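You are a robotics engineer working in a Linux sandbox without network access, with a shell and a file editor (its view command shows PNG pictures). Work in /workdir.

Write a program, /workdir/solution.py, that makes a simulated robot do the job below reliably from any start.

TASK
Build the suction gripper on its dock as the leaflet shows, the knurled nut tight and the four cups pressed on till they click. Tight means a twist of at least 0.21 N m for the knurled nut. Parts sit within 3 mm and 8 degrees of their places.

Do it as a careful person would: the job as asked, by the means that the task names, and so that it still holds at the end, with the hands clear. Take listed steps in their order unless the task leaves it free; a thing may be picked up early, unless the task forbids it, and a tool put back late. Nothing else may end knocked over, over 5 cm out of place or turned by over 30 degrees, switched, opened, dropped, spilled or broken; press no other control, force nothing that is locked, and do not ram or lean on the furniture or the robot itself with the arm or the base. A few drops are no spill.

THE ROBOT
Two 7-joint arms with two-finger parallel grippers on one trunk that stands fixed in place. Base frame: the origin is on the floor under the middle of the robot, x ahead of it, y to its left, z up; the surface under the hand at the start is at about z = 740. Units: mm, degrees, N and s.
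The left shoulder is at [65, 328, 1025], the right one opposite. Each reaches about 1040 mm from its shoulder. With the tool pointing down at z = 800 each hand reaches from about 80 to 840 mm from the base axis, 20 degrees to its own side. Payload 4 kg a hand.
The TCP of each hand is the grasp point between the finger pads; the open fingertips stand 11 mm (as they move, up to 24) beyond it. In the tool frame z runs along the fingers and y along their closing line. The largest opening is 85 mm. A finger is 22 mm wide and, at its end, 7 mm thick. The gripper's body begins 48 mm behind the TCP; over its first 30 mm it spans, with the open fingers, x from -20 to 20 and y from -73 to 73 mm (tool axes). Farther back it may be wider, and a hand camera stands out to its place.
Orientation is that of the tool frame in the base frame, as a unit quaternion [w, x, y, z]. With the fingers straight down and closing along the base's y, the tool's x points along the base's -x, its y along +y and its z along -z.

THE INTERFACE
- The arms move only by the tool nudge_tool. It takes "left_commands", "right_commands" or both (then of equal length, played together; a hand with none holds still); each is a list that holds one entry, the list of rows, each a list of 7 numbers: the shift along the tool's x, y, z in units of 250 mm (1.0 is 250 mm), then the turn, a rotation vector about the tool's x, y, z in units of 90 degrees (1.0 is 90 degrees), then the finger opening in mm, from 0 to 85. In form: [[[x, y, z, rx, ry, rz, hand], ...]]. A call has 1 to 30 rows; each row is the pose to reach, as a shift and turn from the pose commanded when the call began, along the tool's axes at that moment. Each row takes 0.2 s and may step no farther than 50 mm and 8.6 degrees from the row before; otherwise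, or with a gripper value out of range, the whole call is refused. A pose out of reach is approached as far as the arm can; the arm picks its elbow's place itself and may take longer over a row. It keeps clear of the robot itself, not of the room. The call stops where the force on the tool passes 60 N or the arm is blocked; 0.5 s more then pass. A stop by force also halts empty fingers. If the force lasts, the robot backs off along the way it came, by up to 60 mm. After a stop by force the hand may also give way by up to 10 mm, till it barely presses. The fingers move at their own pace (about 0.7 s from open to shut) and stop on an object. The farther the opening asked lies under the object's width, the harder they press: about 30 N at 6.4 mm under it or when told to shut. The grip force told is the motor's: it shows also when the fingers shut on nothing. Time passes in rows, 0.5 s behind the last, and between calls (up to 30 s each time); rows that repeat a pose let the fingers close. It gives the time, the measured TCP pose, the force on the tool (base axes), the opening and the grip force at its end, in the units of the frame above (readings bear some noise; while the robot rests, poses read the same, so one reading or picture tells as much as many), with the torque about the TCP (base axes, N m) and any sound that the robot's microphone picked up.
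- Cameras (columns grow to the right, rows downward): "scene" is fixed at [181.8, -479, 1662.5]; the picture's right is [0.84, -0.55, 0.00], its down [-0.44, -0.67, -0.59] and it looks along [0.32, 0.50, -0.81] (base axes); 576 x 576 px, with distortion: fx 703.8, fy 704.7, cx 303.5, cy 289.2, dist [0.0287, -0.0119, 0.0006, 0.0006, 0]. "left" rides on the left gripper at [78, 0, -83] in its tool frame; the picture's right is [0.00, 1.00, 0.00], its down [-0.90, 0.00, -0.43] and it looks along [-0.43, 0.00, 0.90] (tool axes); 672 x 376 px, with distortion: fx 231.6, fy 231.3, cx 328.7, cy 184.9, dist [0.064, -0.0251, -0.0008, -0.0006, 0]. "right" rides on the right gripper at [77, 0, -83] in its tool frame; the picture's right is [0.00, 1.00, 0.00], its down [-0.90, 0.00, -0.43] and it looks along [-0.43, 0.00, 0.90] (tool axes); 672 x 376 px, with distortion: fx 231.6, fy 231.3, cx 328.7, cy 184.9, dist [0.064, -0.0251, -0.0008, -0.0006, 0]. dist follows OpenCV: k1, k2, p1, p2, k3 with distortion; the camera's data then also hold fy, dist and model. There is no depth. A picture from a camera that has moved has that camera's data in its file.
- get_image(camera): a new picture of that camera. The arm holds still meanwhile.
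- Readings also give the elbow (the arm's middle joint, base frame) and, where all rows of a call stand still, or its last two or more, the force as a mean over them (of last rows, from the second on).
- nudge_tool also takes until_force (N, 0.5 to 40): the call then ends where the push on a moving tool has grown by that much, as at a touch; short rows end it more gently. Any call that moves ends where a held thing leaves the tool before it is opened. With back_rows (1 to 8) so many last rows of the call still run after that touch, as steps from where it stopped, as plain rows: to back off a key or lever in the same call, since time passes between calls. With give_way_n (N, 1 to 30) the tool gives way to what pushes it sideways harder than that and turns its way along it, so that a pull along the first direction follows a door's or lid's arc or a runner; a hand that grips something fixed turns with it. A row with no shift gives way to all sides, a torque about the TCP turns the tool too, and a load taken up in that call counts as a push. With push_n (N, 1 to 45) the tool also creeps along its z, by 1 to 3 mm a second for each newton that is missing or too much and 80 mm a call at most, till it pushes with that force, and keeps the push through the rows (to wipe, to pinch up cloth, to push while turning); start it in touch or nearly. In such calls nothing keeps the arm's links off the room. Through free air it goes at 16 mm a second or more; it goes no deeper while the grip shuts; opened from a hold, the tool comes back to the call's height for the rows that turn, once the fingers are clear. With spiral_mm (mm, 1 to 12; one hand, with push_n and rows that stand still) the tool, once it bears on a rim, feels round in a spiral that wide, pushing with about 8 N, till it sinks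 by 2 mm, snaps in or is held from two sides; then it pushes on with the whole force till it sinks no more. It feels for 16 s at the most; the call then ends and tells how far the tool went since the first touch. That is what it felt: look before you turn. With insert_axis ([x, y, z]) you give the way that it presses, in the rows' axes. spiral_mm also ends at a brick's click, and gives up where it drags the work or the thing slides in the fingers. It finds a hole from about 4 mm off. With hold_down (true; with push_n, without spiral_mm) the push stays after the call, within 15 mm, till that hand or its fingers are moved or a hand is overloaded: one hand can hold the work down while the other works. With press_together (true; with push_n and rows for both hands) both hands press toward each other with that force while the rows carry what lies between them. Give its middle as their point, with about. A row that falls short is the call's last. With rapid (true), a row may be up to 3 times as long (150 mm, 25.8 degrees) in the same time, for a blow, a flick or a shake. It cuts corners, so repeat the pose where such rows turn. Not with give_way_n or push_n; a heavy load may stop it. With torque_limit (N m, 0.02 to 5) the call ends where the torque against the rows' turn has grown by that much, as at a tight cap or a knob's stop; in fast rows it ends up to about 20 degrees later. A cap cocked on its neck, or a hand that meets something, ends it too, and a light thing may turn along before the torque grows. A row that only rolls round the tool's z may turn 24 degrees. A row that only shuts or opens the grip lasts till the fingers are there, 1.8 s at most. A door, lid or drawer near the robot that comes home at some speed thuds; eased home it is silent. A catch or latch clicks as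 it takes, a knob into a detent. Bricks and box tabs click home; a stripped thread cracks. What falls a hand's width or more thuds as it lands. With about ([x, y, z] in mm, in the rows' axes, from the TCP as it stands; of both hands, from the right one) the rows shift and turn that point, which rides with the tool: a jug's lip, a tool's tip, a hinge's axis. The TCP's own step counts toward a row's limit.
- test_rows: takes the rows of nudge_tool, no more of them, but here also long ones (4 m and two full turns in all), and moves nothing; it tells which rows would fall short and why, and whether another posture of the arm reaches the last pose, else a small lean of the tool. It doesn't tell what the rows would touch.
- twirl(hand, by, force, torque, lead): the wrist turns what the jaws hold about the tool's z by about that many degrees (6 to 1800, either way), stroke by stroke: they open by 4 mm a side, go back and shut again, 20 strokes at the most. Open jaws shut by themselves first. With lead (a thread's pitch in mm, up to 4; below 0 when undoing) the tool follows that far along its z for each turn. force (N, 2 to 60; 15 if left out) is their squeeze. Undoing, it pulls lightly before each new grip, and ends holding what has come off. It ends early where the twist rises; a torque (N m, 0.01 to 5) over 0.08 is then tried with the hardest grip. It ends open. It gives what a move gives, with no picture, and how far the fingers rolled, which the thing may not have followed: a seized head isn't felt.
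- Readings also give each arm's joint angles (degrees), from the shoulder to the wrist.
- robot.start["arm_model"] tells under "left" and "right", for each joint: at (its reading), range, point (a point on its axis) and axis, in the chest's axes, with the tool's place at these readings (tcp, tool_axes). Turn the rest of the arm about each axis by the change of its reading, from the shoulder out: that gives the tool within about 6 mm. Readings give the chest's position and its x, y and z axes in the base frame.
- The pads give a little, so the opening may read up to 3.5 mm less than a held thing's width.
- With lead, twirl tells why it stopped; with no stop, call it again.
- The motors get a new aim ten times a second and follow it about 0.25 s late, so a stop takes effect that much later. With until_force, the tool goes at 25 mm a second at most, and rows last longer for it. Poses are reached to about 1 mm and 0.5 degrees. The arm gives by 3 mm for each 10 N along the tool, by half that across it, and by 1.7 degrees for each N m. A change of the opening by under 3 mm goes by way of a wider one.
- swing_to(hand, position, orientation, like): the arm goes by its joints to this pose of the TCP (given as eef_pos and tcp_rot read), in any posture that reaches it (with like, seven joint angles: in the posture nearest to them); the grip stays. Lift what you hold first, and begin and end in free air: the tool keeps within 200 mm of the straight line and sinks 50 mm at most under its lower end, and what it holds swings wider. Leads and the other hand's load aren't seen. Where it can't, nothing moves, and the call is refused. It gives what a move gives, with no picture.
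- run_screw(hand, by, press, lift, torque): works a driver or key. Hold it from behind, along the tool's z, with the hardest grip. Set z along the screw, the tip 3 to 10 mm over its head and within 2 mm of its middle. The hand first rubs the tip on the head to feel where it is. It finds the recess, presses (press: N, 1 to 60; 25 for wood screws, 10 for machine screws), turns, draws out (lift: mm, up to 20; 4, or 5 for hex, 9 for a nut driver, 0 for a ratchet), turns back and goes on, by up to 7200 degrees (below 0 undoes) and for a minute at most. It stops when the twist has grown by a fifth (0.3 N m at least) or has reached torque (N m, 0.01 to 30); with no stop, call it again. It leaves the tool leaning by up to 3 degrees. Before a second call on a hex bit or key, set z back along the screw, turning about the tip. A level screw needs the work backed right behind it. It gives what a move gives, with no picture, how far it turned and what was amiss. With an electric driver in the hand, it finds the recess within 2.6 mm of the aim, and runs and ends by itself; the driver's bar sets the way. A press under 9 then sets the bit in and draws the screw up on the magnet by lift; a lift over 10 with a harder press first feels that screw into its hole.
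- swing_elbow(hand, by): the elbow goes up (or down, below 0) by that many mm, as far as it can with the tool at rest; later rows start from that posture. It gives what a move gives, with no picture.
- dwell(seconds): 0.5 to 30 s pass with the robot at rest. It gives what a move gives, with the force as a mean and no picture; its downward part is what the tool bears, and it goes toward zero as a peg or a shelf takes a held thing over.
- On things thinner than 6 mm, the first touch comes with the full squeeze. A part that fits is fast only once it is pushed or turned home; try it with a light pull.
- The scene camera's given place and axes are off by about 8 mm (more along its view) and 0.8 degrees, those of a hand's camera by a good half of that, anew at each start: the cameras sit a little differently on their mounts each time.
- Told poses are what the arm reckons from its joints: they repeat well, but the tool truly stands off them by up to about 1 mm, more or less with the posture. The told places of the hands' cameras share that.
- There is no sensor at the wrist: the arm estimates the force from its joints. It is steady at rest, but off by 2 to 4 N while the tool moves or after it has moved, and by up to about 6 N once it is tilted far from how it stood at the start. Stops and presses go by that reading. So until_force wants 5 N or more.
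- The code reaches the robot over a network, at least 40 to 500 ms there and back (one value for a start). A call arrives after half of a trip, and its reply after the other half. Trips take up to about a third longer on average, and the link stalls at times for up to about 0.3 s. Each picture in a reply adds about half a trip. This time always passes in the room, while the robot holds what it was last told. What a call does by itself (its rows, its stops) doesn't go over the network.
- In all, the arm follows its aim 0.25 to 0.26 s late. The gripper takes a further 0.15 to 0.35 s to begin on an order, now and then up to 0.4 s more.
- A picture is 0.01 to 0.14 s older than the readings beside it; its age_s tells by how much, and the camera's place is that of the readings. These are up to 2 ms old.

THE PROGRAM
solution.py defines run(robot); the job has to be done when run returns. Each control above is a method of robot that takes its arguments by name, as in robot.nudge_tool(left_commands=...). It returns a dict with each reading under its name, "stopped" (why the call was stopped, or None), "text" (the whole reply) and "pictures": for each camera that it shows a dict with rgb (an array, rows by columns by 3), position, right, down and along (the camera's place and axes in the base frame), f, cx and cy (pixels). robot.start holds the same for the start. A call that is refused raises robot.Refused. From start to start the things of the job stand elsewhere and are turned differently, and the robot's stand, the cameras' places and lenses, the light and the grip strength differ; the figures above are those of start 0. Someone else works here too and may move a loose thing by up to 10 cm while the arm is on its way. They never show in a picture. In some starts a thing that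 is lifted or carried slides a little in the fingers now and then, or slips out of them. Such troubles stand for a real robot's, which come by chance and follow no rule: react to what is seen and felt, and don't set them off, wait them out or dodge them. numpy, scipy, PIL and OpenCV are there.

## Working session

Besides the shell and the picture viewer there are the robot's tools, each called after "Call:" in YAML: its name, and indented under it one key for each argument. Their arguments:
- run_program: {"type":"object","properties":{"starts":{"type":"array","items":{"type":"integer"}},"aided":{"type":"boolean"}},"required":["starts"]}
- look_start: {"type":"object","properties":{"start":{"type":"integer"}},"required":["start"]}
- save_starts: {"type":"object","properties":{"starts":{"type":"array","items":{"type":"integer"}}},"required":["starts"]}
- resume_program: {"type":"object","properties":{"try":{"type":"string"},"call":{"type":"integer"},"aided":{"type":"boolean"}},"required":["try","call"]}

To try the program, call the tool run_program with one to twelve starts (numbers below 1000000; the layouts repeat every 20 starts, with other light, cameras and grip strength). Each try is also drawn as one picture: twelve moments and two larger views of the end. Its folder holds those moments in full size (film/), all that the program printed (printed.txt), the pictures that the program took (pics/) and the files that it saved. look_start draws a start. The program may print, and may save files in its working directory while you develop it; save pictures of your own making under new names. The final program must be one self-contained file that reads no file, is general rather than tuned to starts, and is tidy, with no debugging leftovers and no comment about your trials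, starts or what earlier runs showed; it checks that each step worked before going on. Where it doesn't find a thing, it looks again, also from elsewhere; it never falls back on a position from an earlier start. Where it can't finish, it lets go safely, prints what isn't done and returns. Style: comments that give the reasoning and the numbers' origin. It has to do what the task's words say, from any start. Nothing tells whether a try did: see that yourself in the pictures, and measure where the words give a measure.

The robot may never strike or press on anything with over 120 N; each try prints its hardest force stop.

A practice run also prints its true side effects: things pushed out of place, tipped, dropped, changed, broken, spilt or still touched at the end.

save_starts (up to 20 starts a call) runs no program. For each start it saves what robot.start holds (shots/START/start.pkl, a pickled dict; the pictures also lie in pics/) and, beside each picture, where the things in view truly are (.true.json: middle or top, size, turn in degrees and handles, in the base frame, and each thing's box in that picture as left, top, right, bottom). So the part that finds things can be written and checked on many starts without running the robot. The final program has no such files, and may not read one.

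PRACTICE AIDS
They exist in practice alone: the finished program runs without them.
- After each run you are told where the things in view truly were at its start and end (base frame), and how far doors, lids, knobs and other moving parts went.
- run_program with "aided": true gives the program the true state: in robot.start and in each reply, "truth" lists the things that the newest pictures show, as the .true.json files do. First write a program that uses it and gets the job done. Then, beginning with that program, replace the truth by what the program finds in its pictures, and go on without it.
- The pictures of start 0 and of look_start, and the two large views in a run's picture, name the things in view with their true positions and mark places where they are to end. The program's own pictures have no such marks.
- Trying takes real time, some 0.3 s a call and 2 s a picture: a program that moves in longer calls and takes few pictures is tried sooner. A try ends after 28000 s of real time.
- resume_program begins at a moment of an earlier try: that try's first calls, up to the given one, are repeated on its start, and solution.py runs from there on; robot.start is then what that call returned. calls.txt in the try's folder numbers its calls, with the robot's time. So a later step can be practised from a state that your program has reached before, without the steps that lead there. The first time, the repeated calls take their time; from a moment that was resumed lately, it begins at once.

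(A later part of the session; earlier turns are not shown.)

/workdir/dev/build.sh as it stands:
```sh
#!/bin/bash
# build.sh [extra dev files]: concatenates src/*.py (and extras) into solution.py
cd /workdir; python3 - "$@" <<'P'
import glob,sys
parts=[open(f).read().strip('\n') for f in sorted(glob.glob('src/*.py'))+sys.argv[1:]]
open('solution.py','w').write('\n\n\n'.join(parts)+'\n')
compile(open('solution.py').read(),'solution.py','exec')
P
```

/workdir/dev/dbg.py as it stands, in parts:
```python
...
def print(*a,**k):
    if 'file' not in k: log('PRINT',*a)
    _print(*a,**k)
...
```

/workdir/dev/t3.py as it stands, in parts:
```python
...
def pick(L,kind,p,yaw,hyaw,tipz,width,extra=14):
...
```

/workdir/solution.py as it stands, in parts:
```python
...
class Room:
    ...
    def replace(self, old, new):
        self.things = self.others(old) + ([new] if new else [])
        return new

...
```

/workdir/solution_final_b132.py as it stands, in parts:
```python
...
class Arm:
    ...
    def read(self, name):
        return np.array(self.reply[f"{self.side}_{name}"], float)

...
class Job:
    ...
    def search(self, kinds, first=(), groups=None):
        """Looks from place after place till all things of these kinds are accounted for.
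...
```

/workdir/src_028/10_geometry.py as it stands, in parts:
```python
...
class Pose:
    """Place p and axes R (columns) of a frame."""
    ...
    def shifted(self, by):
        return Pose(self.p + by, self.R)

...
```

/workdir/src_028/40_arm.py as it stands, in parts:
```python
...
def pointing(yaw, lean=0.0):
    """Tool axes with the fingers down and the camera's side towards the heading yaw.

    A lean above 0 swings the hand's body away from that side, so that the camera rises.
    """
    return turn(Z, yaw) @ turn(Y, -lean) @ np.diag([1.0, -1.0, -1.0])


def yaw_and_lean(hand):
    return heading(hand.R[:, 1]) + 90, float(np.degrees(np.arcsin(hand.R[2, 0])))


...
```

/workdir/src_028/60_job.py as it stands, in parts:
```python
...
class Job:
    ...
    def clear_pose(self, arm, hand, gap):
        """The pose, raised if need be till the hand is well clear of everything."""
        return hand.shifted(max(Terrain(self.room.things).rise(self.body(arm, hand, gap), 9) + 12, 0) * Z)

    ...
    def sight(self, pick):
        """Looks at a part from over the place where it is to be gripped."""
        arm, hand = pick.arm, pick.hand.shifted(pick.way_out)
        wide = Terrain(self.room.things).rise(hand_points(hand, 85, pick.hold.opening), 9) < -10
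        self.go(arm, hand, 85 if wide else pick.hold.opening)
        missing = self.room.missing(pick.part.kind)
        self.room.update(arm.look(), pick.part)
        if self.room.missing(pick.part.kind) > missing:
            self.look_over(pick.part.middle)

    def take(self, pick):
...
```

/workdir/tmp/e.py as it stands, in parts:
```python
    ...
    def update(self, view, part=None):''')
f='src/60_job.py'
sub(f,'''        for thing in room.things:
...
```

```bash
cd /workdir/runs; python3 - <<'EOF'
import re,glob
for f in sorted(glob.glob('0[12-3][0-9]_*/log.txt')):
    if int(f[:3])<15: continue
    L=open(f).read().split('\n'); plan=None; now=''
    for i,l in enumerate(L):
        m=re.search(r'PLAN (.) (\w+) .* t(\d+) c(\S+) y\S+ l(-?\d+)',l)
        if m: 
            if plan and abs(int(plan[5]))>=30 and now: print(f[:12],plan[1],plan[2],'t',plan[3],'c',plan[4],'lean',plan[5],now)
            plan=m; now=''
        elif plan and ' now '+plan[2] in l and not now and 'look' in ''.join(L[i-3:i]) and 'gap 8' in ''.join(L[i-3:i]): now=l[l.index('moved') if 'moved' in l else 0:][:80]
        elif 'in hand' in l: plan=None
EOF
```

```text
015_start1/l r cup t 180 c 4.9/6.0 lean -45 moved 1.9 
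015_start6/l l stem t 112 c 6.9/6.9 lean 57 moved 2.1 TRUE [398.0, 523.0, 750.0] tilt 103 err [-2.1  2.2  1.2]
015_start6/l l stem t 107 c 4.8/5.9 lean -51 moved 2.5 TRUE [398.0, 523.0, 750.0] tilt 103 err [ 0.2  3.3 -0.2]
016_start10/ r stem t 104 c 5.7/6.7 lean -51 moved 1.1 TRUE [533.0, -105.0, 750.0] tilt 103 err [-1.  -0.5 -0.5]
016_start12/ l cup t 180 c 5.9/6.8 lean -39 moved 3.2 
016_start12/ r filter t 90 c 9.4/9.7 lean 51 moved 4.1 TRUE [618.0, -71.0, 757.0] tilt 44 err [-1.3  0.3  4.9]
016_start12/ l filter t 90 c 7.4/8.0 lean 51 moved 2.3 TRUE [619.0, -71.0, 757.0] tilt 45 err [-0.1  2.3  6. ]
016_start12/ r filter t 90 c 6.5/6.8 lean 51 moved 4.5 TRUE [619.0, -71.0, 757.0] tilt 45 err [-1.9  0.3  4.9]
016_start12/ l filter t 90 c 7.4/8.0 lean 51 moved 2.5 TRUE [619.0, -71.0, 757.0] tilt 45 err [-0.   2.4  6. ]
016_start12/ r filter t 90 c 6.4/6.8 lean 51 moved 3.6 TRUE [488.0, 81.0, 748.0] tilt 90 err [-3.   2.1 -0.1]
016_start12/ r filter t 90 c 7.7/7.9 lean 51 moved 3.4 TRUE [488.0, 81.0, 748.0] tilt 90 err [-0.2  0.1 -0.1]
016_start12/ l filter t 90 c 7.4/8.0 lean 51 moved 2.4 TRUE [619.0, -70.0, 757.0] tilt 40 err [0.  1.7 6. ]
016_start12/ r filter t 90 c 6.4/6.8 lean 51 moved 4.0 TRUE [488.0, 81.0, 748.0] tilt 90 err [-3.4  2.3 -0.1]
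016_start12/ r filter t 90 c 6.4/6.8 lean 51 moved 3.1 TRUE [488.0, 81.0, 748.0] tilt 90 err [-3.1  1.9 -0.1]
017_start11/ r cup t 180 c 5.0/6.3 lean -45 moved 1.3 TRUE [555.0, -509.0, 758.0] tilt 180 err [ 0.6 -1.9 -0.2]
017_start12/ l cup t 180 c 5.9/6.8 lean -39 moved 3.0 
017_start12/ l cup t 82 c 3.9/4.6 lean -45 moved 1.8 
017_start12/ l cup t 180 c 5.0/6.0 lean -45 moved 0.4 TRUE [313.0, 506.0, 758.0] tilt 180 err [-0.6  0.3 -0.2]
017_start13/ r filter t 90 c 6.1/7.2 lean -51 moved 1.6 TRUE [474.0, -525.0, 748.0] tilt 90 err [-1.   1.  -0.1]
017_start13/ r filter t 90 c 6.5/7.7 lean -51 moved 1.9 TRUE [475.0, 125.0, 748.0] tilt 90 err [-0.8  2.1 -0.1]
017_start14/ l cup t 82 c 4.5/5.1 lean -45 moved 3.3 TRUE [603.0, 172.0, 758.0] tilt 83 err [ 1.4  4.  -0.1]
017_start15/ l cup t 180 c 5.1/6.4 lean -45 moved 3.1 TRUE [511.0, 28.0, 758.0] tilt 180 err [-0.7 -0.7 -0.2]
017_start16/ l filter t 90 c 6.1/7.0 lean -51 moved 1.9 TRUE [438.0, 288.0, 748.0] tilt 90 err [ 0.9  5.1 -0.1]
017_start16/ r stem t 105 c 6.0/6.3 lean 57 moved 1.1 TRUE [324.0, -127.0, 750.0] tilt 103 err [-0.8  2.4 -0.5]
017_start18/ l cup t 180 c 4.9/5.8 lean -39 moved 1.1 TRUE [514.0, 174.0, 758.0] tilt 180 err [ 0.1  1.1 -0.2]
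017_start18/ l cup t 82 c 4.3/4.8 lean -51 moved 0.9 TRUE [476.0, 248.0, 758.0] tilt 83 err [-0.2  0.2 -0.1]
018_start14/ l cup t 82 c 4.5/5.1 lean -45 moved 4.4 TRUE [603.0, 172.0, 758.0] tilt 83 err [ 1.2  4.2 -0.1]
018_start14/ r stem t 106 c 4.9/6.0 lean -51 moved 0.6 TRUE [297.0, 98.0, 750.0] tilt 103 err [ 0.3  0.2 -0.6]
018_start17/ l stem t 104 c 7.7/8.0 lean 45 moved 0.6 TRUE [455.0, -77.0, 750.0] tilt 103 err [-0.1 -0.3  0.3]
018_start17/ l stem t 105 c 8.9/9.7 lean -45 moved 3.1 TRUE [455.0, -77.0, 750.0] tilt 103 err [-1.5 -3.1 -0.4]
018_start17/ l cup t 82 c 3.8/4.5 lean -51 moved 3.7 TRUE [427.0, 506.0, 758.0] tilt 83 err [-4.7 -0.7 -0.1]
018_start8/l l filter t 90 c 5.7/6.5 lean -51 moved 1.8 TRUE [522.0, 322.0, 748.0] tilt 90 err [-0.6 -2.  -0.1]
018_start8/l r stem t 105 c 6.3/7.3 lean -45 moved 3.4 TRUE [297.0, -78.0, 750.0] tilt 103 err [-0.8 -1.5 -0.4]
018_start8/l l stem t 106 c 5.3/6.3 lean -51 moved 2.1 TRUE [276.0, 73.0, 750.0] tilt 103 err [-1.9  0.8  0.3]
018_start8/l l stem t 102 c 5.3/6.3 lean -45 moved 1.2 TRUE [523.0, 401.0, 750.0] tilt 103 err [-0.5  2.7 -0.1]
018_start8/l l stem t 105 c 5.3/6.3 lean -45 moved 1.9 TRUE [527.0, 249.0, 750.0] tilt 103 err [-3.8 -0.2 -0.5]
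018_start8/l l stem t 105 c 5.7/6.6 lean -45 moved 2.0 TRUE [499.0, 244.0, 750.0] tilt 103 err [-3.2 -1.  -0.5]
019_start34/ l cup t 82 c 4.5/5.1 lean -45 moved 2.5 
019_start34/ r cup t 180 c 5.3/6.4 lean -45 moved 1.8 
019_start35/ l cup t 180 c 5.1/6.0 lean -45 moved 5.7 
019_start35/ l cup t 82 c 3.9/4.6 lean -33 moved 3.3 
026_start41/ l cup t 82 c 3.9/4.6 lean -33 moved 6.0 
026_start43/ l stem t 105 c 4.8/5.8 lean -45 moved 2.9 
026_start43/ l cup t 180 c 5.0/5.9 lean -45 moved 1.3 
026_start43/ l cup t 82 c 3.9/4.6 lean -33 moved 1.8 
026_start44/ r stem t 106 c 6.0/6.2 lean 57 moved 2.0 
026_start44/ r stem t 103 c 5.1/6.4 lean -45 moved 0.7 
026_start45/ r stem t 99 c 5.5/6.7 lean -45 moved 4.5 
026_start46/ l stem t 102 c 5.4/6.3 lean -45 moved 1.5 
026_start47/ r filter t 90 c 6.1/7.1 lean -51 moved 1.5 
027_start51/ r cup t 180 c 5.1/6.2 lean -45 moved 3.1 
027_start51/ l cup t 82 c 4.3/5.2 lean -33 moved 0.8 
027_start52/ l cup t 180 c 5.9/6.8 lean -39 moved 1.8 
027_start52/ l cup t 82 c 3.9/4.4 lean -51 moved 5.9 
027_start53/ r filter t 90 c 6.1/7.1 lean -51 moved 2.7 
027_start58/ l cup t 180 c 4.9/5.8 lean -39 moved 2.5 
027_start58/ l cup t 82 c 4.3/4.8 lean -51 moved 1.0 
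028_start64/ r stem t 106 c 6.0/6.2 lean 57 moved 3.1 
028_start64/ r cup t 180 c 5.0/6.0 lean -39 moved 2.7 
028_start65/ r stem t 102 c 5.8/7.1 lean -45 moved 3.2 
028_start74/ l cup t 82 c 4.5/5.4 lean -45 moved 3.8 
028_start74/ r cup t 180 c 5.3/6.4 lean -45 moved 5.1 
031_start253 r filter t 90 c 6.1/7.0 lean -51 moved 5.9 TRUE [424.0, -150.0, 748.0] tilt 90 err [-3.5  3.5 -0.1]
031_start253 r filter t 90 c 5.3/6.3 lean -51 moved 58.2 TRUE [479.0, -146.0, 748.0] tilt 90 err [-0.3 -0.3 -0.1]
031_start253 r filter t 90 c 6.8/7.0 lean 51 moved 0.8 TRUE [479.0, -146.0, 748.0] tilt 90 err [ 0.1  0.3 -0.1]
031_start253 r filter t 90 c 6.1/7.2 lean -51 moved 4.6 TRUE [474.0, -525.0, 748.0] tilt 90 err [-3.6 -3.4 -0.1]
031_start253 r filter t 90 c 6.1/7.0 lean -51 moved 3.6 TRUE [311.0, -423.0, 748.0] tilt 90 err [-0.8  3.3 -0.1]
031_start253 r filter t 90 c 5.3/6.2 lean -51 moved 152.5 TRUE [338.0, -570.0, 748.0] tilt 90 err [-0.3  0.3 -0.1]
031_start253 r filter t 90 c 6.1/7.1 lean -51 moved 3.4 TRUE [338.0, -570.0, 748.0] tilt 90 err [ 2.8  1.8 -0.1]
031_start253 r filter t 90 c 7.2/7.4 lean 57 moved 1.4 TRUE [521.0, -450.0, 748.0] tilt 90 err [-1.3  0.  -0.1]
031_start253 r filter t 90 c 6.0/6.9 lean -51 moved 4.1 TRUE [521.0, -450.0, 748.0] tilt 90 err [ 0.2 -3.8 -0.1]
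```

```bash
cd /workdir; python3 - <<'EOF'
f='src/60_job.py'; s=open(f).read()
old='''        arm, hand = pick.arm, pick.hand.shifted(pick.way_out)
        wide = Terrain'''
new='''        arm, hand = pick.arm, pick.hand.shifted(pick.way_out)
        yaw, lean = yaw_and_lean(hand)
        if lean < -30:
            # Leaning so far, the camera looks along the table, and 1 mm of error in its height makes 2 mm in the
            # part's distance. So the hand looks from as near upright as it can reach, and leans afterwards.
            steeper = (self.clear_pose(arm, Pose(hand.p, pointing(yaw, less)), 85) for less in (0, -15, -30))
            hand = next(filter(arm.reaches, steeper), hand)
        wide = Terrain'''
assert s.count(old)==1; open(f,'w').write(s.replace(old,new))
EOF
sed -n '/    def body/,/    def clear_pose/p' src/60_job.py; sed -n '/    def reaches/,/    def between/p' src/40_arm.py; grep -n "def apart" -A4 src/10_geometry.py; dev/build.sh; python3 dev/lint.py; dev/build.sh dev/dbg.py; python3 -c "import ast;ast.parse(open('solution.py').read())"
```

```text
    def body(self, arm, hand, gap):
        """Points of the hand at this pose, at its present opening and the coming one, and of its load."""
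        if self.pick and self.pick.arm is arm:
            hold, load = self.pick.hold, (hand * self.held)(self.pick.part.solid.skin)
            return np.vstack([hand_points(hand, hold.opening, hold.width), load])
        return hand_points(hand, max(gap, arm.opening), min(gap, arm.opening))

    def route(self, arm, goals, gap, terrain):
        """The corners of a way through the goals, as low as leaves 15 mm under the hand and its load."""
        corners = [arm.pose] + goals
        poses = [pose for a, b in zip(corners, corners[1:]) for pose in [a] + arm.steps(a, b, 15)]
        needs = [pose.p[2] + terrain.rise(self.body(arm, pose, gap), 9) + 12 for pose in poses]
        height = max([need for need, pose in zip(needs, poses) if need > pose.p[2]], default=0)
        raised = [Pose(at_height(pose.p, max(pose.p[2], height)), pose.R) for pose in corners]
        corners = [arm.pose] + raised + goals[-1:]
        return [b for a, b in zip(corners, corners[1:]) if norm(b.p - a.p) + norm(turn_between(a.R, b.R)) > 0.01]

    def way(self, arm, goal, gap):
        """Where the straight route leaves the arm's reach, the hand comes upright before the shoulder and turns."""
        if apart(arm.pose.p, goal.p) < 6 and norm(turn_between(arm.pose.R, goal.R)) < 4:
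            return [goal]
        terrain = Terrain(self.room.things)
        upright = [Pose((470, arm.sign * 250, CRUISE), pointing(yaw_and_lean(pose)[0])) for pose in (arm.pose, goal)]
        for goals in ([goal], [upright[0], goal], [upright[1], goal], upright + [goal]):
            corners = self.route(arm, goals, gap, terrain)
            if all(arm.reaches(pose, 2) for a, b in zip([arm.pose] + corners, corners) for pose in arm.steps(a, b, 30)):
                break
        return corners

    def go(self, arm, goal, gap=None):
        """Takes the hand to the goal over all that is in the way, with the other hand parked."""
        for other in self.arms:
            if other is not arm and goal is not arm.park and apart(other.pose.p, other.park.p) > 20:
                self.go(other, other.park)
        gap = arm.gap if gap is None else gap
        stopped = arm.move(*self.way(arm, goal, gap), rest=2, gap=gap)
        if stopped == FELL_SHORT or arm.twisted:
            arm.untwist()
            stopped = arm.move(*self.way(arm, goal, gap), rest=2, gap=gap)
        if stopped == FELL_SHORT:
            arm.barred.append(goal)
        if stopped:
            raise Hitch(f"the {arm.side} arm stopped on its way: {stopped}")
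        if goal.p[2] > TABLE + 80:
            arm.raise_elbow()

    def clear_pose(self, arm, hand, gap):
    def reaches(self, pose, spare=10):
        """Whether the pose is in reach with some degrees to spare, clear of the trunk and the parked arm."""
        j, wrist = self.joints(pose), pose.p - WRIST_TO_TCP * pose.axis
        return (j is not None and abs(j[4]) < 130 - spare and 5 + spare < j[5] < 117 - spare / 2
                and abs(j[6]) < 175 - spare and abs(j[0]) < 100 and wrist[0] > 290 - 0.8 * min(abs(wrist[1]), 200)
                and min(self.sign * wrist[1], self.sign * pose.p[1]) > -240
                and not any(apart(pose.p, bar.p) < 30 and norm(turn_between(pose.R, bar.R)) < 25
                            for bar in self.barred))

    def between(self, start, goal):
41:def apart(a, b):
42-    """Distance in the table's plane."""
43-    return norm(np.subtract(a[:2], b[:2]))
44-
45-
unused def run
unused arg edges eye
unused arg visible_edges eye
unused arg visible_edges step
```

```bash
cd /workdir; sed -n '/^class Arm/,/    def swing/p' src/40_arm.py
```

```text
class Arm:
    def __init__(self, robot, side):
        self.robot, self.side, self.reply = robot, side, robot.start
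        self.sign = 1 if side == "left" else -1
        self.shoulder = np.array(robot.start["chest position"]) + at_height(
            robot.start["arm_model"][side]["point"][0], 0)
        self.offset = np.zeros(3)
        self.pose, self.gap = self.measured(), 85.0
        self.camera = self.told_camera = CAMERA
        self.tint = np.zeros(2)
        self.park = overhead((490, self.sign * 540), 380, lean=0)
        self.barred, self.heard = [], set()  # poses that did not work; sounds of late

    def call(self, control, **arguments):
        """Calls a control that moves the arm and notes the sounds that it tells of."""
        self.reply = control(**arguments)
        self.heard.update((self.reply.get("heard") or "").split(", "))
        return self.reply

    def read(self, name):
        return np.array(self.reply[f"{self.side}_{name}"], float)

    def measured(self):
        w, x, y, z = self.read("tcp_rot")
        return Pose(self.read("eef_pos") + self.offset, Rotation.from_quat([x, y, z, w]).as_matrix())

    @property
    def opening(self):
        return float(self.read("finger_gap"))

    def joints(self, pose):
        """Joint angles for a pose with the elbow up (the links' 12 mm offsets left out), or None."""
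        wrist = pose.p - WRIST_TO_TCP * pose.axis - self.shoulder
        far = norm(wrist)
        if not 260 < far < UPPER_ARM + FOREARM - 8:
            return None
        azimuth = heading(wrist)
        shoulder = np.degrees(np.arccos(wrist[2] / far)
                              - np.arccos((UPPER_ARM ** 2 - FOREARM ** 2 + far ** 2) / (2 * UPPER_ARM * far)))
        elbow = np.degrees(np.arccos((far ** 2 - UPPER_ARM ** 2 - FOREARM ** 2) / (2 * UPPER_ARM * FOREARM)))
        m = (turn(Z, azimuth) @ turn(Y, shoulder + elbow)).T @ pose.R * [-1, -1, 1]
        return np.array([azimuth, shoulder, 0, elbow, heading(m[:, 2]), np.degrees(np.arccos(m[2, 2])),
                         heading((-m[2, 0], m[2, 1]))])

    def reaches(self, pose, spare=10):
        """Whether the pose is in reach with some degrees to spare, clear of the trunk and the parked arm."""
        j, wrist = self.joints(pose), pose.p - WRIST_TO_TCP * pose.axis
        return (j is not None and abs(j[4]) < 130 - spare and 5 + spare < j[5] < 117 - spare / 2
                and abs(j[6]) < 175 - spare and abs(j[0]) < 100 and wrist[0] > 290 - 0.8 * min(abs(wrist[1]), 200)
                and min(self.sign * wrist[1], self.sign * pose.p[1]) > -240
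                and not any(apart(pose.p, bar.p) < 30 and norm(turn_between(pose.R, bar.R)) < 25
                            for bar in self.barred))

    def between(self, start, goal):
        """The way from start to goal as a function of 0..1, turning the way round that the wrist allows."""
        roll = wrap(yaw_and_lean(goal)[0] - yaw_and_lean(start)[0])
        a, b = self.joints(start), self.joints(goal)
        if a is not None and b is not None and norm(goal.p - start.p) + abs(roll) > 30:
            roll += 360 * round(((b[0] - b[6]) - (a[0] - a[6]) - roll) / 360)
        rest = turn_between(start.R, turn(Z, -roll) @ goal.R)
        return lambda s: Pose(start.p + s * (goal.p - start.p), turn(Z, s * roll) @ start.R @ turn_by(s * rest))

    def steps(self, start, goal, pace):
        """Poses for the rows from start to goal, speeding up and slowing down over about two rows."""
        way = self.between(start, goal)
        turned = sum(norm(turn_between(way(s).R, way(s + 0.25).R)) for s in (0, 0.25, 0.5, 0.75))
        rows = max(norm(goal.p - start.p) / pace, turned / 8.0)
        sizes = np.ones(max(1, int(np.ceil(rows))))
        if norm(goal.p - start.p) > 25:
            sizes = np.r_[0.5, np.ones(int(np.ceil(max(rows - 1, 0)))), 0.5, 0.2]
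        return [way(s) for s in np.cumsum(sizes) / sizes.sum()]

    def move(self, *goals, pace=45.0, rest=0, gap=None, **options):
        """Goes through the goals in straight lines; pace is in mm a row. Returns why it stopped, or None."""
        self.gap = self.gap if gap is None else float(np.clip(gap, 0, 85))
        poses, last = [], self.pose
        for goal in goals:
            poses += self.steps(last, goal, pace)
            last = goal
        poses += [last] * rest
        while poses:
            rows = []
            for pose in poses[:30]:
                turned = turn_between(self.pose.R, pose.R)
                if norm(turned) > 165:
                    break
                rows.append([*(self.pose.local(pose.p) / 250).tolist(), *(turned / 90).tolist(), self.gap])
            self.call(self.robot.nudge_tool, **{f"{self.side}_commands": [rows]}, **options)
            self.pose, poses = poses[len(rows) - 1], poses[len(rows):]
            stopped, now = self.reply["stopped"], self.measured()
            if not stopped and not options and "short" in self.reply["text"]:
                stopped = FELL_SHORT
            if stopped or "push_n" in options:
                self.pose = now
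            if stopped:
                return stopped
        return None

    def grip(self, gap):
        self.move(rest=1, gap=gap)
        return self.opening

    def swing(self, goal):
```

Call:
run_program:
  starts: [253,16,14,17,8,74,35,52,41,45,53,47]
  aided: true

```text
start 253: the program ran to its end; ended at 1376 s after 501 calls; force stops 0; side effects: none; picture: runs/032_start253/film.png
truly, at the start (base frame, mm): marker sleeve middle [681.0, -42.0, 763.0], turned -107.0 degrees; bumper ring middle [446.0, 102.0, 749.0], turned -35.0 degrees; manifold middle [719.0, 363.0, 756.0], turned -170.0 degrees; stem retainer middle [637.0, 103.0, 749.0], turned -143.0 degrees; bronze filter middle [733.0, -405.0, 748.0], turned 91.0 degrees; cup stem middle [606.0, -496.0, 765.0], turned -96.0 degrees; bronze filter middle [501.0, -72.0, 749.0], turned 33.0 degrees; cup stem middle [476.0, 11.0, 765.0], turned 13.0 degrees; bronze filter middle [479.0, -432.0, 749.0], turned 2.0 degrees; cup stem middle [487.0, -239.0, 765.0], turned 30.0 degrees; bronze filter middle [634.0, -461.0, 748.0], turned -180.0 degrees; cup stem middle [464.0, -386.0, 765.0], turned 72.0 degrees; knurled nut middle [404.0, -11.0, 747.0], turned 24.0 degrees; suction cup middle [641.0, -210.0, 772.0], turned -113.0 degrees; suction cup middle [556.0, -139.0, 758.0], turned 58.0 degrees; suction cup middle [749.0, -249.0, 758.0], turned 169.0 degrees
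truly, at the end (base frame, mm): marker sleeve middle [587.0, -49.0, 785.0], turned -111.0 degrees; bumper ring middle [587.0, -50.0, 817.0], turned -43.0 degrees; manifold middle [587.0, -50.0, 844.0], turned -180.0 degrees; stem retainer middle [587.0, -51.0, 877.0], turned 180.0 degrees; cup stem middle [587.0, -103.0, 876.0], turned -93.0 degrees; cup stem middle [587.0, 2.0, 876.0], turned 31.0 degrees; cup stem middle [535.0, -50.0, 876.0], turned 71.0 degrees; knurled nut middle [587.0, -50.0, 893.0], turned -6.0 degrees; suction cup middle [535.0, -50.0, 908.0], turned -113.0 degrees; suction cup middle [587.0, 2.0, 908.0], turned 69.0 degrees; suction cup middle [587.0, -103.0, 908.0], turned 169.0 degrees; suction cup middle [639.0, -50.0, 908.0], turned -65.0 degrees; parts board middle [622.0, -305.0, 751.0], turned -90.0 degrees
Trying again: the filter is not in the fingers as planned.
Trying again: the filter is not in the fingers as planned.
Trying again: the right arm stopped on its way: the pose is out of reach.
The gripper is built.

start 16: the program ran to its end; ended at 1258 s after 386 calls; force stops 0; side effects: none; picture: runs/032_start16/film.png
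truly, at the start (base frame, mm): marker sleeve middle [668.0, 44.0, 763.0], turned 166.0 degrees; bumper ring middle [370.0, 364.0, 749.0], turned -155.0 degrees; manifold middle [630.0, 459.0, 756.0], turned 58.0 degrees; stem retainer middle [539.0, 269.0, 749.0], turned 176.0 degrees; bronze filter middle [640.0, -36.0, 749.0], turned -83.0 degrees; cup stem middle [378.0, 61.0, 765.0], turned -39.0 degrees; bronze filter middle [455.0, 26.0, 749.0], turned -180.0 degrees; cup stem middle [343.0, -157.0, 765.0], turned 163.0 degrees; bronze filter middle [415.0, 156.0, 749.0], turned 176.0 degrees; cup stem middle [315.0, -306.0, 765.0], turned -10.0 degrees; bronze filter middle [396.0, -234.0, 748.0], turned -31.0 degrees; cup stem middle [555.0, 50.0, 765.0], turned 17.0 degrees; knurled nut middle [287.0, -2.0, 747.0], turned 55.0 degrees; suction cup middle [234.0, 4.0, 758.0], turned -61.0 degrees; suction cup middle [646.0, -298.0, 758.0], turned 151.0 degrees; suction cup middle [506.0, -90.0, 772.0], turned -170.0 degrees
truly, at the end (base frame, mm): marker sleeve middle [487.0, 100.0, 785.0], turned 165.0 degrees; bumper ring middle [486.0, 100.0, 817.0], turned -160.0 degrees; manifold middle [487.0, 100.0, 844.0], turned 87.0 degrees; stem retainer middle [487.0, 100.0, 877.0], turned 177.0 degrees; cup stem middle [539.0, 97.0, 876.0], turned -41.0 degrees; cup stem middle [490.0, 153.0, 876.0], turned 160.0 degrees; cup stem middle [435.0, 103.0, 876.0], turned -12.0 degrees; cup stem middle [484.0, 49.0, 876.0], turned 16.0 degrees; knurled nut middle [487.0, 100.0, 893.0], turned 25.0 degrees; suction cup middle [435.0, 103.0, 908.0], turned 69.0 degrees; suction cup middle [484.0, 49.0, 908.0], turned -133.0 degrees; suction cup middle [539.0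, 97.0, 908.0], turned -171.0 degrees; suction cup middle [490.0, 153.0, 908.0], turned 172.0 degrees
Trying again: the cup is not in the fingers as planned.
The gripper is built.

start 14: the program ran to its end; ended at 1056 s after 360 calls; force stops 0; side effects: none; picture: runs/032_start14/film.png
truly, at the start (base frame, mm): marker sleeve middle [415.0, 162.0, 763.0], turned 2.0 degrees; bumper ring middle [265.0, 180.0, 749.0], turned 59.0 degrees; manifold middle [543.0, 430.0, 756.0], turned -14.0 degrees; stem retainer middle [655.0, 251.0, 749.0], turned -62.0 degrees; bronze filter middle [451.0, -391.0, 749.0], turned 123.0 degrees; cup stem middle [619.0, 21.0, 765.0], turned 112.0 degrees; bronze filter middle [501.0, -300.0, 763.0], turned 84.0 degrees; cup stem middle [363.0, -184.0, 765.0], turned 45.0 degrees; bronze filter middle [540.0, -3.0, 759.0], turned -81.0 degrees; cup stem middle [666.0, -328.0, 765.0], turned -31.0 degrees; bronze filter middle [520.0, -333.0, 763.0], turned 17.0 degrees; cup stem middle [385.0, -338.0, 765.0], turned -170.0 degrees; knurled nut middle [399.0, -56.0, 747.0], turned 5.0 degrees; suction cup middle [603.0, 172.0, 758.0], turned -178.0 degrees; suction cup middle [612.0, 110.0, 758.0], turned -32.0 degrees; suction cup middle [670.0, -268.0, 758.0], turned -44.0 degrees
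truly, at the end (base frame, mm): marker sleeve middle [488.0, 50.0, 785.0], turned 2.0 degrees; bumper ring middle [487.0, 50.0, 817.0], turned 59.0 degrees; manifold middle [487.0, 51.0, 844.0], turned -1.0 degrees; stem retainer middle [488.0, 51.0, 877.0], turned -91.0 degrees; cup stem middle [486.0, -1.0, 876.0], turned 114.0 degrees; cup stem middle [539.0, 50.0, 876.0], turned 45.0 degrees; cup stem middle [435.0, 52.0, 876.0], turned -29.0 degrees; cup stem middle [488.0, 103.0, 876.0], turned -171.0 degrees; knurled nut middle [487.0, 50.0, 893.0], turned -21.0 degrees; suction cup middle [539.0, 50.0, 908.0], turned -166.0 degrees; suction cup middle [488.0, 103.0, 908.0], turned -32.0 degrees; suction cup middle [486.0, -1.0, 908.0], turned 9.0 degrees; suction cup middle [435.0, 52.0, 908.0], turned 151.0 degrees
Trying again: the filter is not in the fingers as planned.
The gripper is built.

start 17: the program ran to its end; ended at 1168 s after 336 calls; force stops 0; side effects: none; picture: runs/032_start17/film.png
truly, at the start (base frame, mm): marker sleeve middle [345.0, 13.0, 763.0], turned -18.0 degrees; bumper ring middle [453.0, 184.0, 749.0], turned -83.0 degrees; manifold middle [445.0, 408.0, 756.0], turned 147.0 degrees; stem retainer middle [589.0, 126.0, 749.0], turned 161.0 degrees; bronze filter middle [570.0, -17.0, 749.0], turned -42.0 degrees; cup stem middle [445.0, -90.0, 765.0], turned 43.0 degrees; bronze filter middle [384.0, -255.0, 749.0], turned -146.0 degrees; cup stem middle [375.0, -94.0, 765.0], turned 67.0 degrees; bronze filter middle [543.0, -267.0, 763.0], turned -59.0 degrees; cup stem middle [553.0, -80.0, 765.0], turned 123.0 degrees; bronze filter middle [626.0, -71.0, 749.0], turned -162.0 degrees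; cup stem middle [251.0, -208.0, 765.0], turned 52.0 degrees; knurled nut middle [661.0, -171.0, 747.0], turned -74.0 degrees; suction cup middle [660.0, -388.0, 758.0], turned -30.0 degrees; suction cup middle [592.0, -318.0, 772.0], turned -17.0 degrees; suction cup middle [566.0, -432.0, 758.0], turned 122.0 degrees
truly, at the end (base frame, mm): marker sleeve middle [487.0, 1.0, 785.0], turned -19.0 degrees; bumper ring middle [487.0, 1.0, 817.0], turned -78.0 degrees; manifold middle [487.0, 0.0, 844.0], turned 89.0 degrees; stem retainer middle [487.0, 1.0, 877.0], turned 178.0 degrees; cup stem middle [485.0, -51.0, 876.0], turned 43.0 degrees; cup stem middle [539.0, -1.0, 876.0], turned 66.0 degrees; cup stem middle [436.0, 2.0, 876.0], turned 121.0 degrees; cup stem middle [488.0, 53.0, 876.0], turned 46.0 degrees; knurled nut middle [487.0, 0.0, 893.0], turned -101.0 degrees; suction cup middle [485.0, -51.0, 908.0], turned -31.0 degrees; suction cup middle [488.0, 53.0, 908.0], turned 123.0 degrees; suction cup middle [539.0, -1.0, 908.0], turned 54.0 degrees; parts board middle [522.0, -255.0, 751.0], turned -90.0 degrees
Trying again: the retainer slipped out of the fingers.
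The gripper is built.

start 8: the program ran to its end; ended at 923 s after 331 calls; force stops 0; side effects: none; picture: runs/032_start8/film.png
truly, at the start (base frame, mm): marker sleeve middle [620.0, 66.0, 763.0], turned -1.0 degrees; bumper ring middle [470.0, 133.0, 749.0], turned -119.0 degrees; manifold middle [372.0, 388.0, 756.0], turned -86.0 degrees; stem retainer middle [660.0, 255.0, 749.0], turned -74.0 degrees; bronze filter middle [410.0, -319.0, 749.0], turned -102.0 degrees; cup stem middle [558.0, 48.0, 765.0], turned 51.0 degrees; bronze filter middle [519.0, -32.0, 749.0], turned -23.0 degrees; cup stem middle [351.0, -153.0, 765.0], turned 103.0 degrees; bronze filter middle [595.0, -351.0, 749.0], turned -58.0 degrees; cup stem middle [397.0, 63.0, 765.0], turned -161.0 degrees; bronze filter middle [415.0, -240.0, 749.0], turned -70.0 degrees; cup stem middle [345.0, -229.0, 765.0], turned 93.0 degrees; knurled nut middle [332.0, 40.0, 747.0], turned 93.0 degrees; suction cup middle [649.0, -138.0, 758.0], turned 72.0 degrees; suction cup middle [500.0, -141.0, 772.0], turned 95.0 degrees; suction cup middle [656.0, -281.0, 758.0], turned -113.0 degrees
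truly, at the end (base frame, mm): marker sleeve middle [487.0, 50.0, 785.0], turned -1.0 degrees; bumper ring middle [487.0, 50.0, 817.0], turned -157.0 degrees; manifold middle [487.0, 50.0, 844.0], turned -90.0 degrees; stem retainer middle [487.0, 50.0, 877.0], turned -90.0 degrees; cup stem middle [539.0, 49.0, 876.0], turned 49.0 degrees; cup stem middle [487.0, -3.0, 876.0], turned 100.0 degrees; cup stem middle [488.0, 101.0, 876.0], turned -151.0 degrees; cup stem middle [436.0, 50.0, 876.0], turned 96.0 degrees; knurled nut middle [487.0, 50.0, 893.0], turned 59.0 degrees; suction cup middle [487.0, -3.0, 908.0], turned 72.0 degrees; suction cup middle [488.0, 101.0, 908.0], turned 95.0 degrees; suction cup middle [435.0, 50.0, 908.0], turned -113.0 degrees
The gripper is built.

start 74: the program ran to its end; ended at 1054 s after 342 calls; force stops 0; side effects: none; picture: runs/032_start74/film.png
truly, at the start (base frame, mm): marker sleeve middle [415.0, 162.0, 763.0], turned 2.0 degrees; bumper ring middle [265.0, 180.0, 749.0], turned 59.0 degrees; manifold middle [543.0, 430.0, 756.0], turned -14.0 degrees; stem retainer middle [655.0, 251.0, 749.0], turned -62.0 degrees; bronze filter middle [451.0, -391.0, 749.0], turned 123.0 degrees; cup stem middle [619.0, 21.0, 765.0], turned 112.0 degrees; bronze filter middle [501.0, -300.0, 763.0], turned 84.0 degrees; cup stem middle [363.0, -184.0, 765.0], turned 45.0 degrees; bronze filter middle [540.0, -3.0, 759.0], turned -81.0 degrees; cup stem middle [666.0, -328.0, 765.0], turned -31.0 degrees; bronze filter middle [520.0, -333.0, 763.0], turned 17.0 degrees; cup stem middle [385.0, -338.0, 765.0], turned -170.0 degrees; knurled nut middle [399.0, -56.0, 747.0], turned 5.0 degrees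; suction cup middle [603.0, 172.0, 758.0], turned -178.0 degrees; suction cup middle [612.0, 110.0, 758.0], turned -32.0 degrees; suction cup middle [670.0, -268.0, 758.0], turned -44.0 degrees
truly, at the end (base frame, mm): marker sleeve middle [487.0, 50.0, 785.0], turned 1.0 degrees; bumper ring middle [487.0, 51.0, 817.0], turned 58.0 degrees; manifold middle [487.0, 51.0, 844.0], turned 0.0 degrees; stem retainer middle [487.0, 50.0, 877.0], turned -90.0 degrees; cup stem middle [487.0, -1.0, 876.0], turned 111.0 degrees; cup stem middle [539.0, 51.0, 876.0], turned 45.0 degrees; cup stem middle [435.0, 50.0, 876.0], turned -30.0 degrees; cup stem middle [486.0, 102.0, 876.0], turned -171.0 degrees; knurled nut middle [487.0, 50.0, 893.0], turned -28.0 degrees; suction cup middle [539.0, 51.0, 908.0], turned -164.0 degrees; suction cup middle [486.0, 102.0, 908.0], turned -33.0 degrees; suction cup middle [487.0, -1.0, 908.0], turned -9.0 degrees; suction cup middle [435.0, 50.0, 908.0], turned 151.0 degrees
The gripper is built.

start 35: the program ran to its end; ended at 1127 s after 415 calls; force stops 0; side effects: none; picture: runs/032_start35/film.png
truly, at the start (base frame, mm): marker sleeve middle [803.0, 53.0, 763.0], turned 94.0 degrees; bumper ring middle [592.0, 285.0, 749.0], turned 148.0 degrees; manifold middle [505.0, 489.0, 756.0], turned 37.0 degrees; stem retainer middle [745.0, 381.0, 749.0], turned 132.0 degrees; bronze filter middle [618.0, -253.0, 749.0], turned -151.0 degrees; cup stem middle [571.0, -286.0, 765.0], turned 167.0 degrees; bronze filter middle [526.0, 197.0, 749.0], turned -17.0 degrees; cup stem middle [482.0, 88.0, 765.0], turned -177.0 degrees; bronze filter middle [571.0, -99.0, 749.0], turned -90.0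 degrees; cup stem middle [720.0, 125.0, 765.0], turned -74.0 degrees; bronze filter middle [797.0, -41.0, 749.0], turned -174.0 degrees; cup stem middle [699.0, -298.0, 765.0], turned -178.0 degrees; knurled nut middle [788.0, 153.0, 747.0], turned 151.0 degrees; suction cup middle [779.0, 197.0, 758.0], turned -28.0 degrees; suction cup middle [531.0, -198.0, 758.0], turned -175.0 degrees; suction cup middle [511.0, 28.0, 758.0], turned 147.0 degrees
truly, at the end (base frame, mm): marker sleeve middle [637.0, 150.0, 785.0], turned 139.0 degrees; bumper ring middle [637.0, 151.0, 817.0], turned 145.0 degrees; manifold middle [637.0, 150.0, 844.0], turned 0.0 degrees; stem retainer middle [637.0, 150.0, 877.0], turned 90.0 degrees; cup stem middle [585.0, 150.0, 876.0], turned 169.0 degrees; knurled nut middle [637.0, 150.0, 893.0], turned 125.0 degrees; suction cup middle [689.0, 151.0, 908.0], turned -58.0 degrees; suction cup middle [585.0, 150.0, 908.0], turned -175.0 degrees; suction cup middle [638.0, 99.0, 908.0], turned 117.0 degrees; suction cup middle [637.0, 203.0, 908.0], turned -148.0 degrees
The gripper is built.

start 52: the program ran to its end; ended at 1031 s after 367 calls; force stops 0; side effects: none; picture: runs/032_start52/film.png
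truly, at the start (base frame, mm): marker sleeve middle [622.0, 234.0, 763.0], turned -107.0 degrees; bumper ring middle [484.0, 342.0, 749.0], turned -116.0 degrees; manifold middle [617.0, 594.0, 756.0], turned 149.0 degrees; stem retainer middle [683.0, 370.0, 749.0], turned -40.0 degrees; bronze filter middle [763.0, -228.0, 749.0], turned -37.0 degrees; cup stem middle [554.0, 298.0, 765.0], turned -36.0 degrees; bronze filter middle [665.0, 179.0, 749.0], turned -174.0 degrees; cup stem middle [628.0, 82.0, 765.0], turned 32.0 degrees; bronze filter middle [560.0, 110.0, 759.0], turned 27.0 degrees; cup stem middle [459.0, 70.0, 765.0], turned 125.0 degrees; bronze filter middle [750.0, -45.0, 749.0], turned -162.0 degrees; cup stem middle [768.0, 77.0, 765.0], turned -53.0 degrees; knurled nut middle [394.0, 287.0, 747.0], turned 106.0 degrees; suction cup middle [726.0, -291.0, 758.0], turned -26.0 degrees; suction cup middle [740.0, 185.0, 758.0], turned -2.0 degrees; suction cup middle [572.0, -210.0, 772.0], turned -79.0 degrees
truly, at the end (base frame, mm): marker sleeve middle [586.0, 150.0, 785.0], turned -102.0 degrees; bumper ring middle [587.0, 149.0, 817.0], turned -115.0 degrees; manifold middle [587.0, 150.0, 844.0], turned -179.0 degrees; stem retainer middle [588.0, 149.0, 877.0], turned 1.0 degrees; cup stem middle [587.0, 201.0, 876.0], turned -38.0 degrees; cup stem middle [536.0, 149.0, 876.0], turned 21.0 degrees; cup stem middle [640.0, 150.0, 876.0], turned 125.0 degrees; knurled nut middle [587.0, 150.0, 893.0], turned 75.0 degrees; suction cup middle [536.0, 149.0, 908.0], turned -27.0 degrees; suction cup middle [640.0, 150.0, 908.0], turned -2.0 degrees; suction cup middle [587.0, 201.0, 908.0], turned -40.0 degrees; suction cup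 middle [588.0, 98.0, 908.0], turned 62.0 degrees
The gripper is built.

start 41: the program ran to its end; ended at 1063 s after 381 calls; force stops 0; side effects: none; picture: runs/032_start41/film.png
truly, at the start (base frame, mm): marker sleeve middle [452.0, -37.0, 763.0], turned 19.0 degrees; bumper ring middle [513.0, 180.0, 749.0], turned -94.0 degrees; manifold middle [599.0, 400.0, 756.0], turned -42.0 degrees; stem retainer middle [726.0, 181.0, 749.0], turned -41.0 degrees; bronze filter middle [653.0, -44.0, 749.0], turned -152.0 degrees; cup stem middle [743.0, -461.0, 765.0], turned -55.0 degrees; bronze filter middle [658.0, -317.0, 763.0], turned 41.0 degrees; cup stem middle [739.0, -70.0, 765.0], turned 2.0 degrees; bronze filter middle [738.0, -407.0, 749.0], turned 151.0 degrees; cup stem middle [758.0, -310.0, 765.0], turned 62.0 degrees; bronze filter middle [618.0, -87.0, 759.0], turned 36.0 degrees; cup stem middle [356.0, -163.0, 765.0], turned -156.0 degrees; knurled nut middle [499.0, 44.0, 747.0], turned -115.0 degrees; suction cup middle [730.0, 15.0, 758.0], turned 74.0 degrees; suction cup middle [649.0, -132.0, 758.0], turned -94.0 degrees; suction cup middle [782.0, -234.0, 758.0], turned -67.0 degrees
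truly, at the end (base frame, mm): marker sleeve middle [586.0, -50.0, 785.0], turned 17.0 degrees; bumper ring middle [586.0, -50.0, 817.0], turned -94.0 degrees; manifold middle [587.0, -50.0, 844.0], turned -90.0 degrees; stem retainer middle [587.0, -50.0, 877.0], turned -90.0 degrees; cup stem middle [586.0, 2.0, 876.0], turned -53.0 degrees; cup stem middle [587.0, -102.0, 876.0], turned 0.0 degrees; cup stem middle [534.0, -51.0, 876.0], turned 60.0 degrees; cup stem middle [639.0, -50.0, 876.0], turned -157.0 degrees; knurled nut middle [587.0, -50.0, 893.0], turned -142.0 degrees; suction cup middle [587.0, 2.0, 908.0], turned 74.0 degrees; suction cup middle [534.0, -51.0, 908.0], turned 38.0 degrees; suction cup middle [638.0, -50.0, 908.0], turned -68.0 degrees; suction cup middle [587.0, -102.0, 908.0], turned -66.0 degrees; parts board middle [622.0, -305.0, 751.0], turned -90.0 degrees
Trying again: the retainer slipped out of the fingers.
The gripper is built.

start 45: the program ran to its end; ended at 961 s after 319 calls; force stops 0; side effects: none; picture: runs/032_start45/film.png
truly, at the start (base frame, mm): marker sleeve middle [621.0, 51.0, 763.0], turned -112.0 degrees; bumper ring middle [710.0, 100.0, 749.0], turned 153.0 degrees; manifold middle [416.0, 124.0, 756.0], turned -151.0 degrees; stem retainer middle [601.0, 437.0, 749.0], turned -172.0 degrees; bronze filter middle [705.0, 17.0, 749.0], turned -133.0 degrees; cup stem middle [370.0, -107.0, 765.0], turned 103.0 degrees; bronze filter middle [432.0, -51.0, 749.0], turned 13.0 degrees; cup stem middle [486.0, -45.0, 751.0], turned 178.0 degrees; bronze filter middle [675.0, -70.0, 749.0], turned -115.0 degrees; cup stem middle [704.0, -151.0, 765.0], turned -175.0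 degrees; bronze filter middle [718.0, -326.0, 749.0], turned -159.0 degrees; cup stem middle [416.0, -231.0, 765.0], turned 79.0 degrees; knurled nut middle [658.0, 190.0, 747.0], turned -65.0 degrees; suction cup middle [730.0, -37.0, 758.0], turned 104.0 degrees; suction cup middle [597.0, -248.0, 772.0], turned -74.0 degrees; suction cup middle [552.0, -371.0, 758.0], turned 146.0 degrees
truly, at the end (base frame, mm): marker sleeve middle [536.0, 50.0, 785.0], turned -104.0 degrees; bumper ring middle [538.0, 50.0, 817.0], turned 149.0 degrees; manifold middle [537.0, 50.0, 844.0], turned 179.0 degrees; stem retainer middle [538.0, 50.0, 877.0], turned 179.0 degrees; cup stem middle [539.0, 102.0, 876.0], turned 100.0 degrees; cup stem middle [590.0, 49.0, 876.0], turned 43.0 degrees; cup stem middle [537.0, -2.0, 876.0], turned -174.0 degrees; cup stem middle [486.0, 51.0, 876.0], turned 79.0 degrees; knurled nut middle [537.0, 50.0, 893.0], turned -94.0 degrees; suction cup middle [537.0, -2.0, 908.0], turned 110.0 degrees
The gripper is built.

start 53: the program ran to its end; ended at 1163 s after 385 calls; force stops 0; side effects: none; picture: runs/032_start53/film.png
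truly, at the start (base frame, mm): marker sleeve middle [681.0, -42.0, 763.0], turned -107.0 degrees; bumper ring middle [446.0, 102.0, 749.0], turned -35.0 degrees; manifold middle [719.0, 363.0, 756.0], turned -170.0 degrees; stem retainer middle [637.0, 103.0, 749.0], turned -143.0 degrees; bronze filter middle [733.0, -405.0, 748.0], turned 91.0 degrees; cup stem middle [606.0, -496.0, 765.0], turned -96.0 degrees; bronze filter middle [501.0, -72.0, 749.0], turned 33.0 degrees; cup stem middle [476.0, 11.0, 765.0], turned 13.0 degrees; bronze filter middle [479.0, -432.0, 749.0], turned 2.0 degrees; cup stem middle [487.0, -239.0, 765.0], turned 30.0 degrees; bronze filter middle [634.0, -461.0, 748.0], turned -180.0 degrees; cup stem middle [464.0, -386.0, 765.0], turned 72.0 degrees; knurled nut middle [404.0, -11.0, 747.0], turned 24.0 degrees; suction cup middle [641.0, -210.0, 772.0], turned -113.0 degrees; suction cup middle [556.0, -139.0, 758.0], turned 58.0 degrees; suction cup middle [749.0, -249.0, 758.0], turned 169.0 degrees
truly, at the end (base frame, mm): marker sleeve middle [587.0, -49.0, 785.0], turned -109.0 degrees; bumper ring middle [587.0, -50.0, 817.0], turned -35.0 degrees; manifold middle [587.0, -50.0, 844.0], turned 180.0 degrees; stem retainer middle [588.0, -50.0, 877.0], turned 180.0 degrees; cup stem middle [588.0, -101.0, 876.0], turned -94.0 degrees; cup stem middle [640.0, -49.0, 876.0], turned 16.0 degrees; cup stem middle [536.0, -50.0, 876.0], turned 71.0 degrees; knurled nut middle [587.0, -50.0, 893.0], turned -8.0 degrees; suction cup middle [536.0, -50.0, 908.0], turned -113.0 degrees; suction cup middle [588.0, 2.0, 908.0], turned 56.0 degrees; suction cup middle [588.0, -101.0, 908.0], turned 169.0 degrees; suction cup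 middle [640.0, -49.0, 908.0], turned -66.0 degrees; parts board middle [622.0, -305.0, 751.0], turned -90.0 degrees
The gripper is built.

start 47: the program ran to its end; ended at 1076 s after 345 calls; force stops 0; side effects: none; picture: runs/032_start47/film.png
truly, at the start (base frame, mm): marker sleeve middle [418.0, 147.0, 763.0], turned 98.0 degrees; bumper ring middle [758.0, 84.0, 749.0], turned 75.0 degrees; manifold middle [632.0, 476.0, 756.0], turned 112.0 degrees; stem retainer middle [694.0, 234.0, 749.0], turned -42.0 degrees; bronze filter middle [426.0, -268.0, 749.0], turned -117.0 degrees; cup stem middle [678.0, -19.0, 765.0], turned 100.0 degrees; bronze filter middle [608.0, -276.0, 763.0], turned 20.0 degrees; cup stem middle [349.0, -228.0, 765.0], turned -148.0 degrees; bronze filter middle [533.0, -285.0, 763.0], turned -147.0 degrees; cup stem middle [605.0, 28.0, 765.0], turned 121.0 degrees; bronze filter middle [560.0, -94.0, 763.0], turned 162.0 degrees; cup stem middle [575.0, -380.0, 765.0], turned -110.0 degrees; knurled nut middle [658.0, 58.0, 747.0], turned 62.0 degrees; suction cup middle [509.0, -373.0, 758.0], turned -18.0 degrees; suction cup middle [725.0, -304.0, 758.0], turned 131.0 degrees; suction cup middle [503.0, -42.0, 757.0], turned 91.0 degrees
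truly, at the end (base frame, mm): marker sleeve middle [537.0, 50.0, 785.0], turned 88.0 degrees; bumper ring middle [537.0, 49.0, 817.0], turned 77.0 degrees; manifold middle [537.0, 50.0, 844.0], turned 90.0 degrees; stem retainer middle [538.0, 49.0, 877.0], turned -90.0 degrees; cup stem middle [537.0, -2.0, 876.0], turned 100.0 degrees; cup stem middle [538.0, 102.0, 876.0], turned -150.0 degrees; cup stem middle [589.0, 50.0, 876.0], turned 120.0 degrees; cup stem middle [485.0, 49.0, 876.0], turned -111.0 degrees; knurled nut middle [537.0, 50.0, 893.0], turned 35.0 degrees; suction cup middle [538.0, 102.0, 908.0], turned -13.0 degrees; suction cup middle [537.0, -2.0, 908.0], turned 130.0 degrees; suction cup middle [589.0, 50.0, 908.0], turned 84.0 degrees; suction cup middle [485.0, 49.0, 908.0], turned 119.0 degrees
Trying again: the sleeve is not in the fingers as planned.
The gripper is built.
```

```bash
cd /workdir; dev/build.sh; md5sum solution.py; cd runs; python3 - <<'EOF'
import re,glob
import numpy as np
for f in sorted(glob.glob('032_*/log.txt')):
    L=open(f).read().split('\n'); plan=None; now=''; n=0
    for i,l in enumerate(L):
        m=re.search(r'PLAN (.) (\w+) .* t(\d+) c(\S+) y(\S+) l(-?\d+)',l.split('->')[0])
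        if m: plan=m; n+=1
        elif plan and ' now '+plan[2] in l: now=l
        elif 'in hand' in l or 'PRINT' in l:
            if plan and abs(int(plan[6]))>30: print(f[4:12],plan[1],plan[2],'t',plan[3],'yaw',plan[5],'lean',plan[6],'plans',n,'|',re.sub(r'\[[^]]*\] (\d\.\d\d)',r'\1',l[l.index('in hand') if 'in hand' in l else 0:])[:120])
            plan=None; n=0
EOF
```

```text
c67afcd35043233f7790341756cfdd43  solution.py
start14/ l cup t 82 yaw 89 lean -45 plans 2 | in hand 1.0 0.30 0.20 TRUE [603.0, 171.0, 758.0] tilt 83 err [ 0.9  3.3 -1.3]
start14/ r cup t 180 yaw -150 lean -39 plans 2 | in hand 0.9 0.32 0.32 TRUE [671.0, -269.0, 758.0] tilt 180 err [-0.3  0.6 -0.6]
start16/ l filter t 90 yaw -123 lean 51 plans 2 | in hand 1.2 0.53 0.57 TRUE [397.0, -235.0, 748.0] tilt 90 err [-1.   1.2  0.1]
start253 r filter t 90 yaw 121 lean -51 plans 2 | in hand 11.4 0.24 0.40 TRUE [423.0, -148.0, 748.0] tilt 91 err [-8.5 10.9  0.2]
start253 r filter t 90 yaw -160 lean -51 plans 2 |  473.1 c180 PRINT Trying again: the filter is not in the fingers as planned.
start253 r filter t 90 yaw -59 lean 57 plans 4 |  571.5 c216 PRINT Trying again: the right arm stopped on its way: the pose is out of reach.
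start253 r filter t 90 yaw 119 lean -51 plans 4 | in hand 1.8 0.32 0.26 TRUE [472.0, -526.0, 748.0] tilt 90 err [-0.6 -2.2 -1.6]
start253 r filter t 90 yaw -59 lean 51 plans 2 | in hand 0.9 0.51 0.52 TRUE [420.0, -149.0, 748.0] tilt 90 err [ 0.4  0.3 -0.1]
start35/ l cup t 180 yaw -180 lean -45 plans 2 | in hand 1.7 0.28 0.40 TRUE [512.0, 27.0, 758.0] tilt 179 err [-4.5  1.2 -0.4]
start35/ l cup t 82 yaw -119 lean -33 plans 2 | in hand 1.6 0.42 0.24 TRUE [526.0, 324.0, 758.0] tilt 83 err [-2.8 -1.6 -1.6]
start41/ r cup t 180 yaw 110 lean -45 plans 2 | in hand 0.8 0.51 0.50 
start45/ r stem t 100 yaw -94 lean -45 plans 2 | in hand 0.3 0.34 0.32 TRUE [486.0, -45.0, 751.0] tilt 93 err [ 0.9 -1.8 -1.7]
start52/ l cup t 180 yaw -160 lean -39 plans 2 | in hand 1.1 0.14 0.15 
start52/ l cup t 82 yaw 143 lean -39 plans 2 | in hand 0.8 0.50 0.53 
start53/ r filter t 90 yaw -100 lean -51 plans 2 | in hand 0.5 0.50 0.49 TRUE [472.0, -523.0, 748.0] tilt 90 err [ 0.2 -1.4 -0.7]
start53/ l filter t 90 yaw -161 lean -51 plans 2 | in hand 1.0 0.40 0.39 TRUE [400.0, -100.0, 748.0] tilt 90 err [ 1.  -2.  -0.1]
start74/ l cup t 82 yaw 89 lean -45 plans 2 | in hand 1.0 0.20 0.23 TRUE [603.0, 171.0, 758.0] tilt 83 err [-0.8  3.  -1.3]
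start74/ r cup t 180 yaw -150 lean -39 plans 2 | in hand 0.8 0.35 0.33 TRUE [670.0, -268.0, 758.0] tilt 180 err [-1.9  1.3 -1.1]
```

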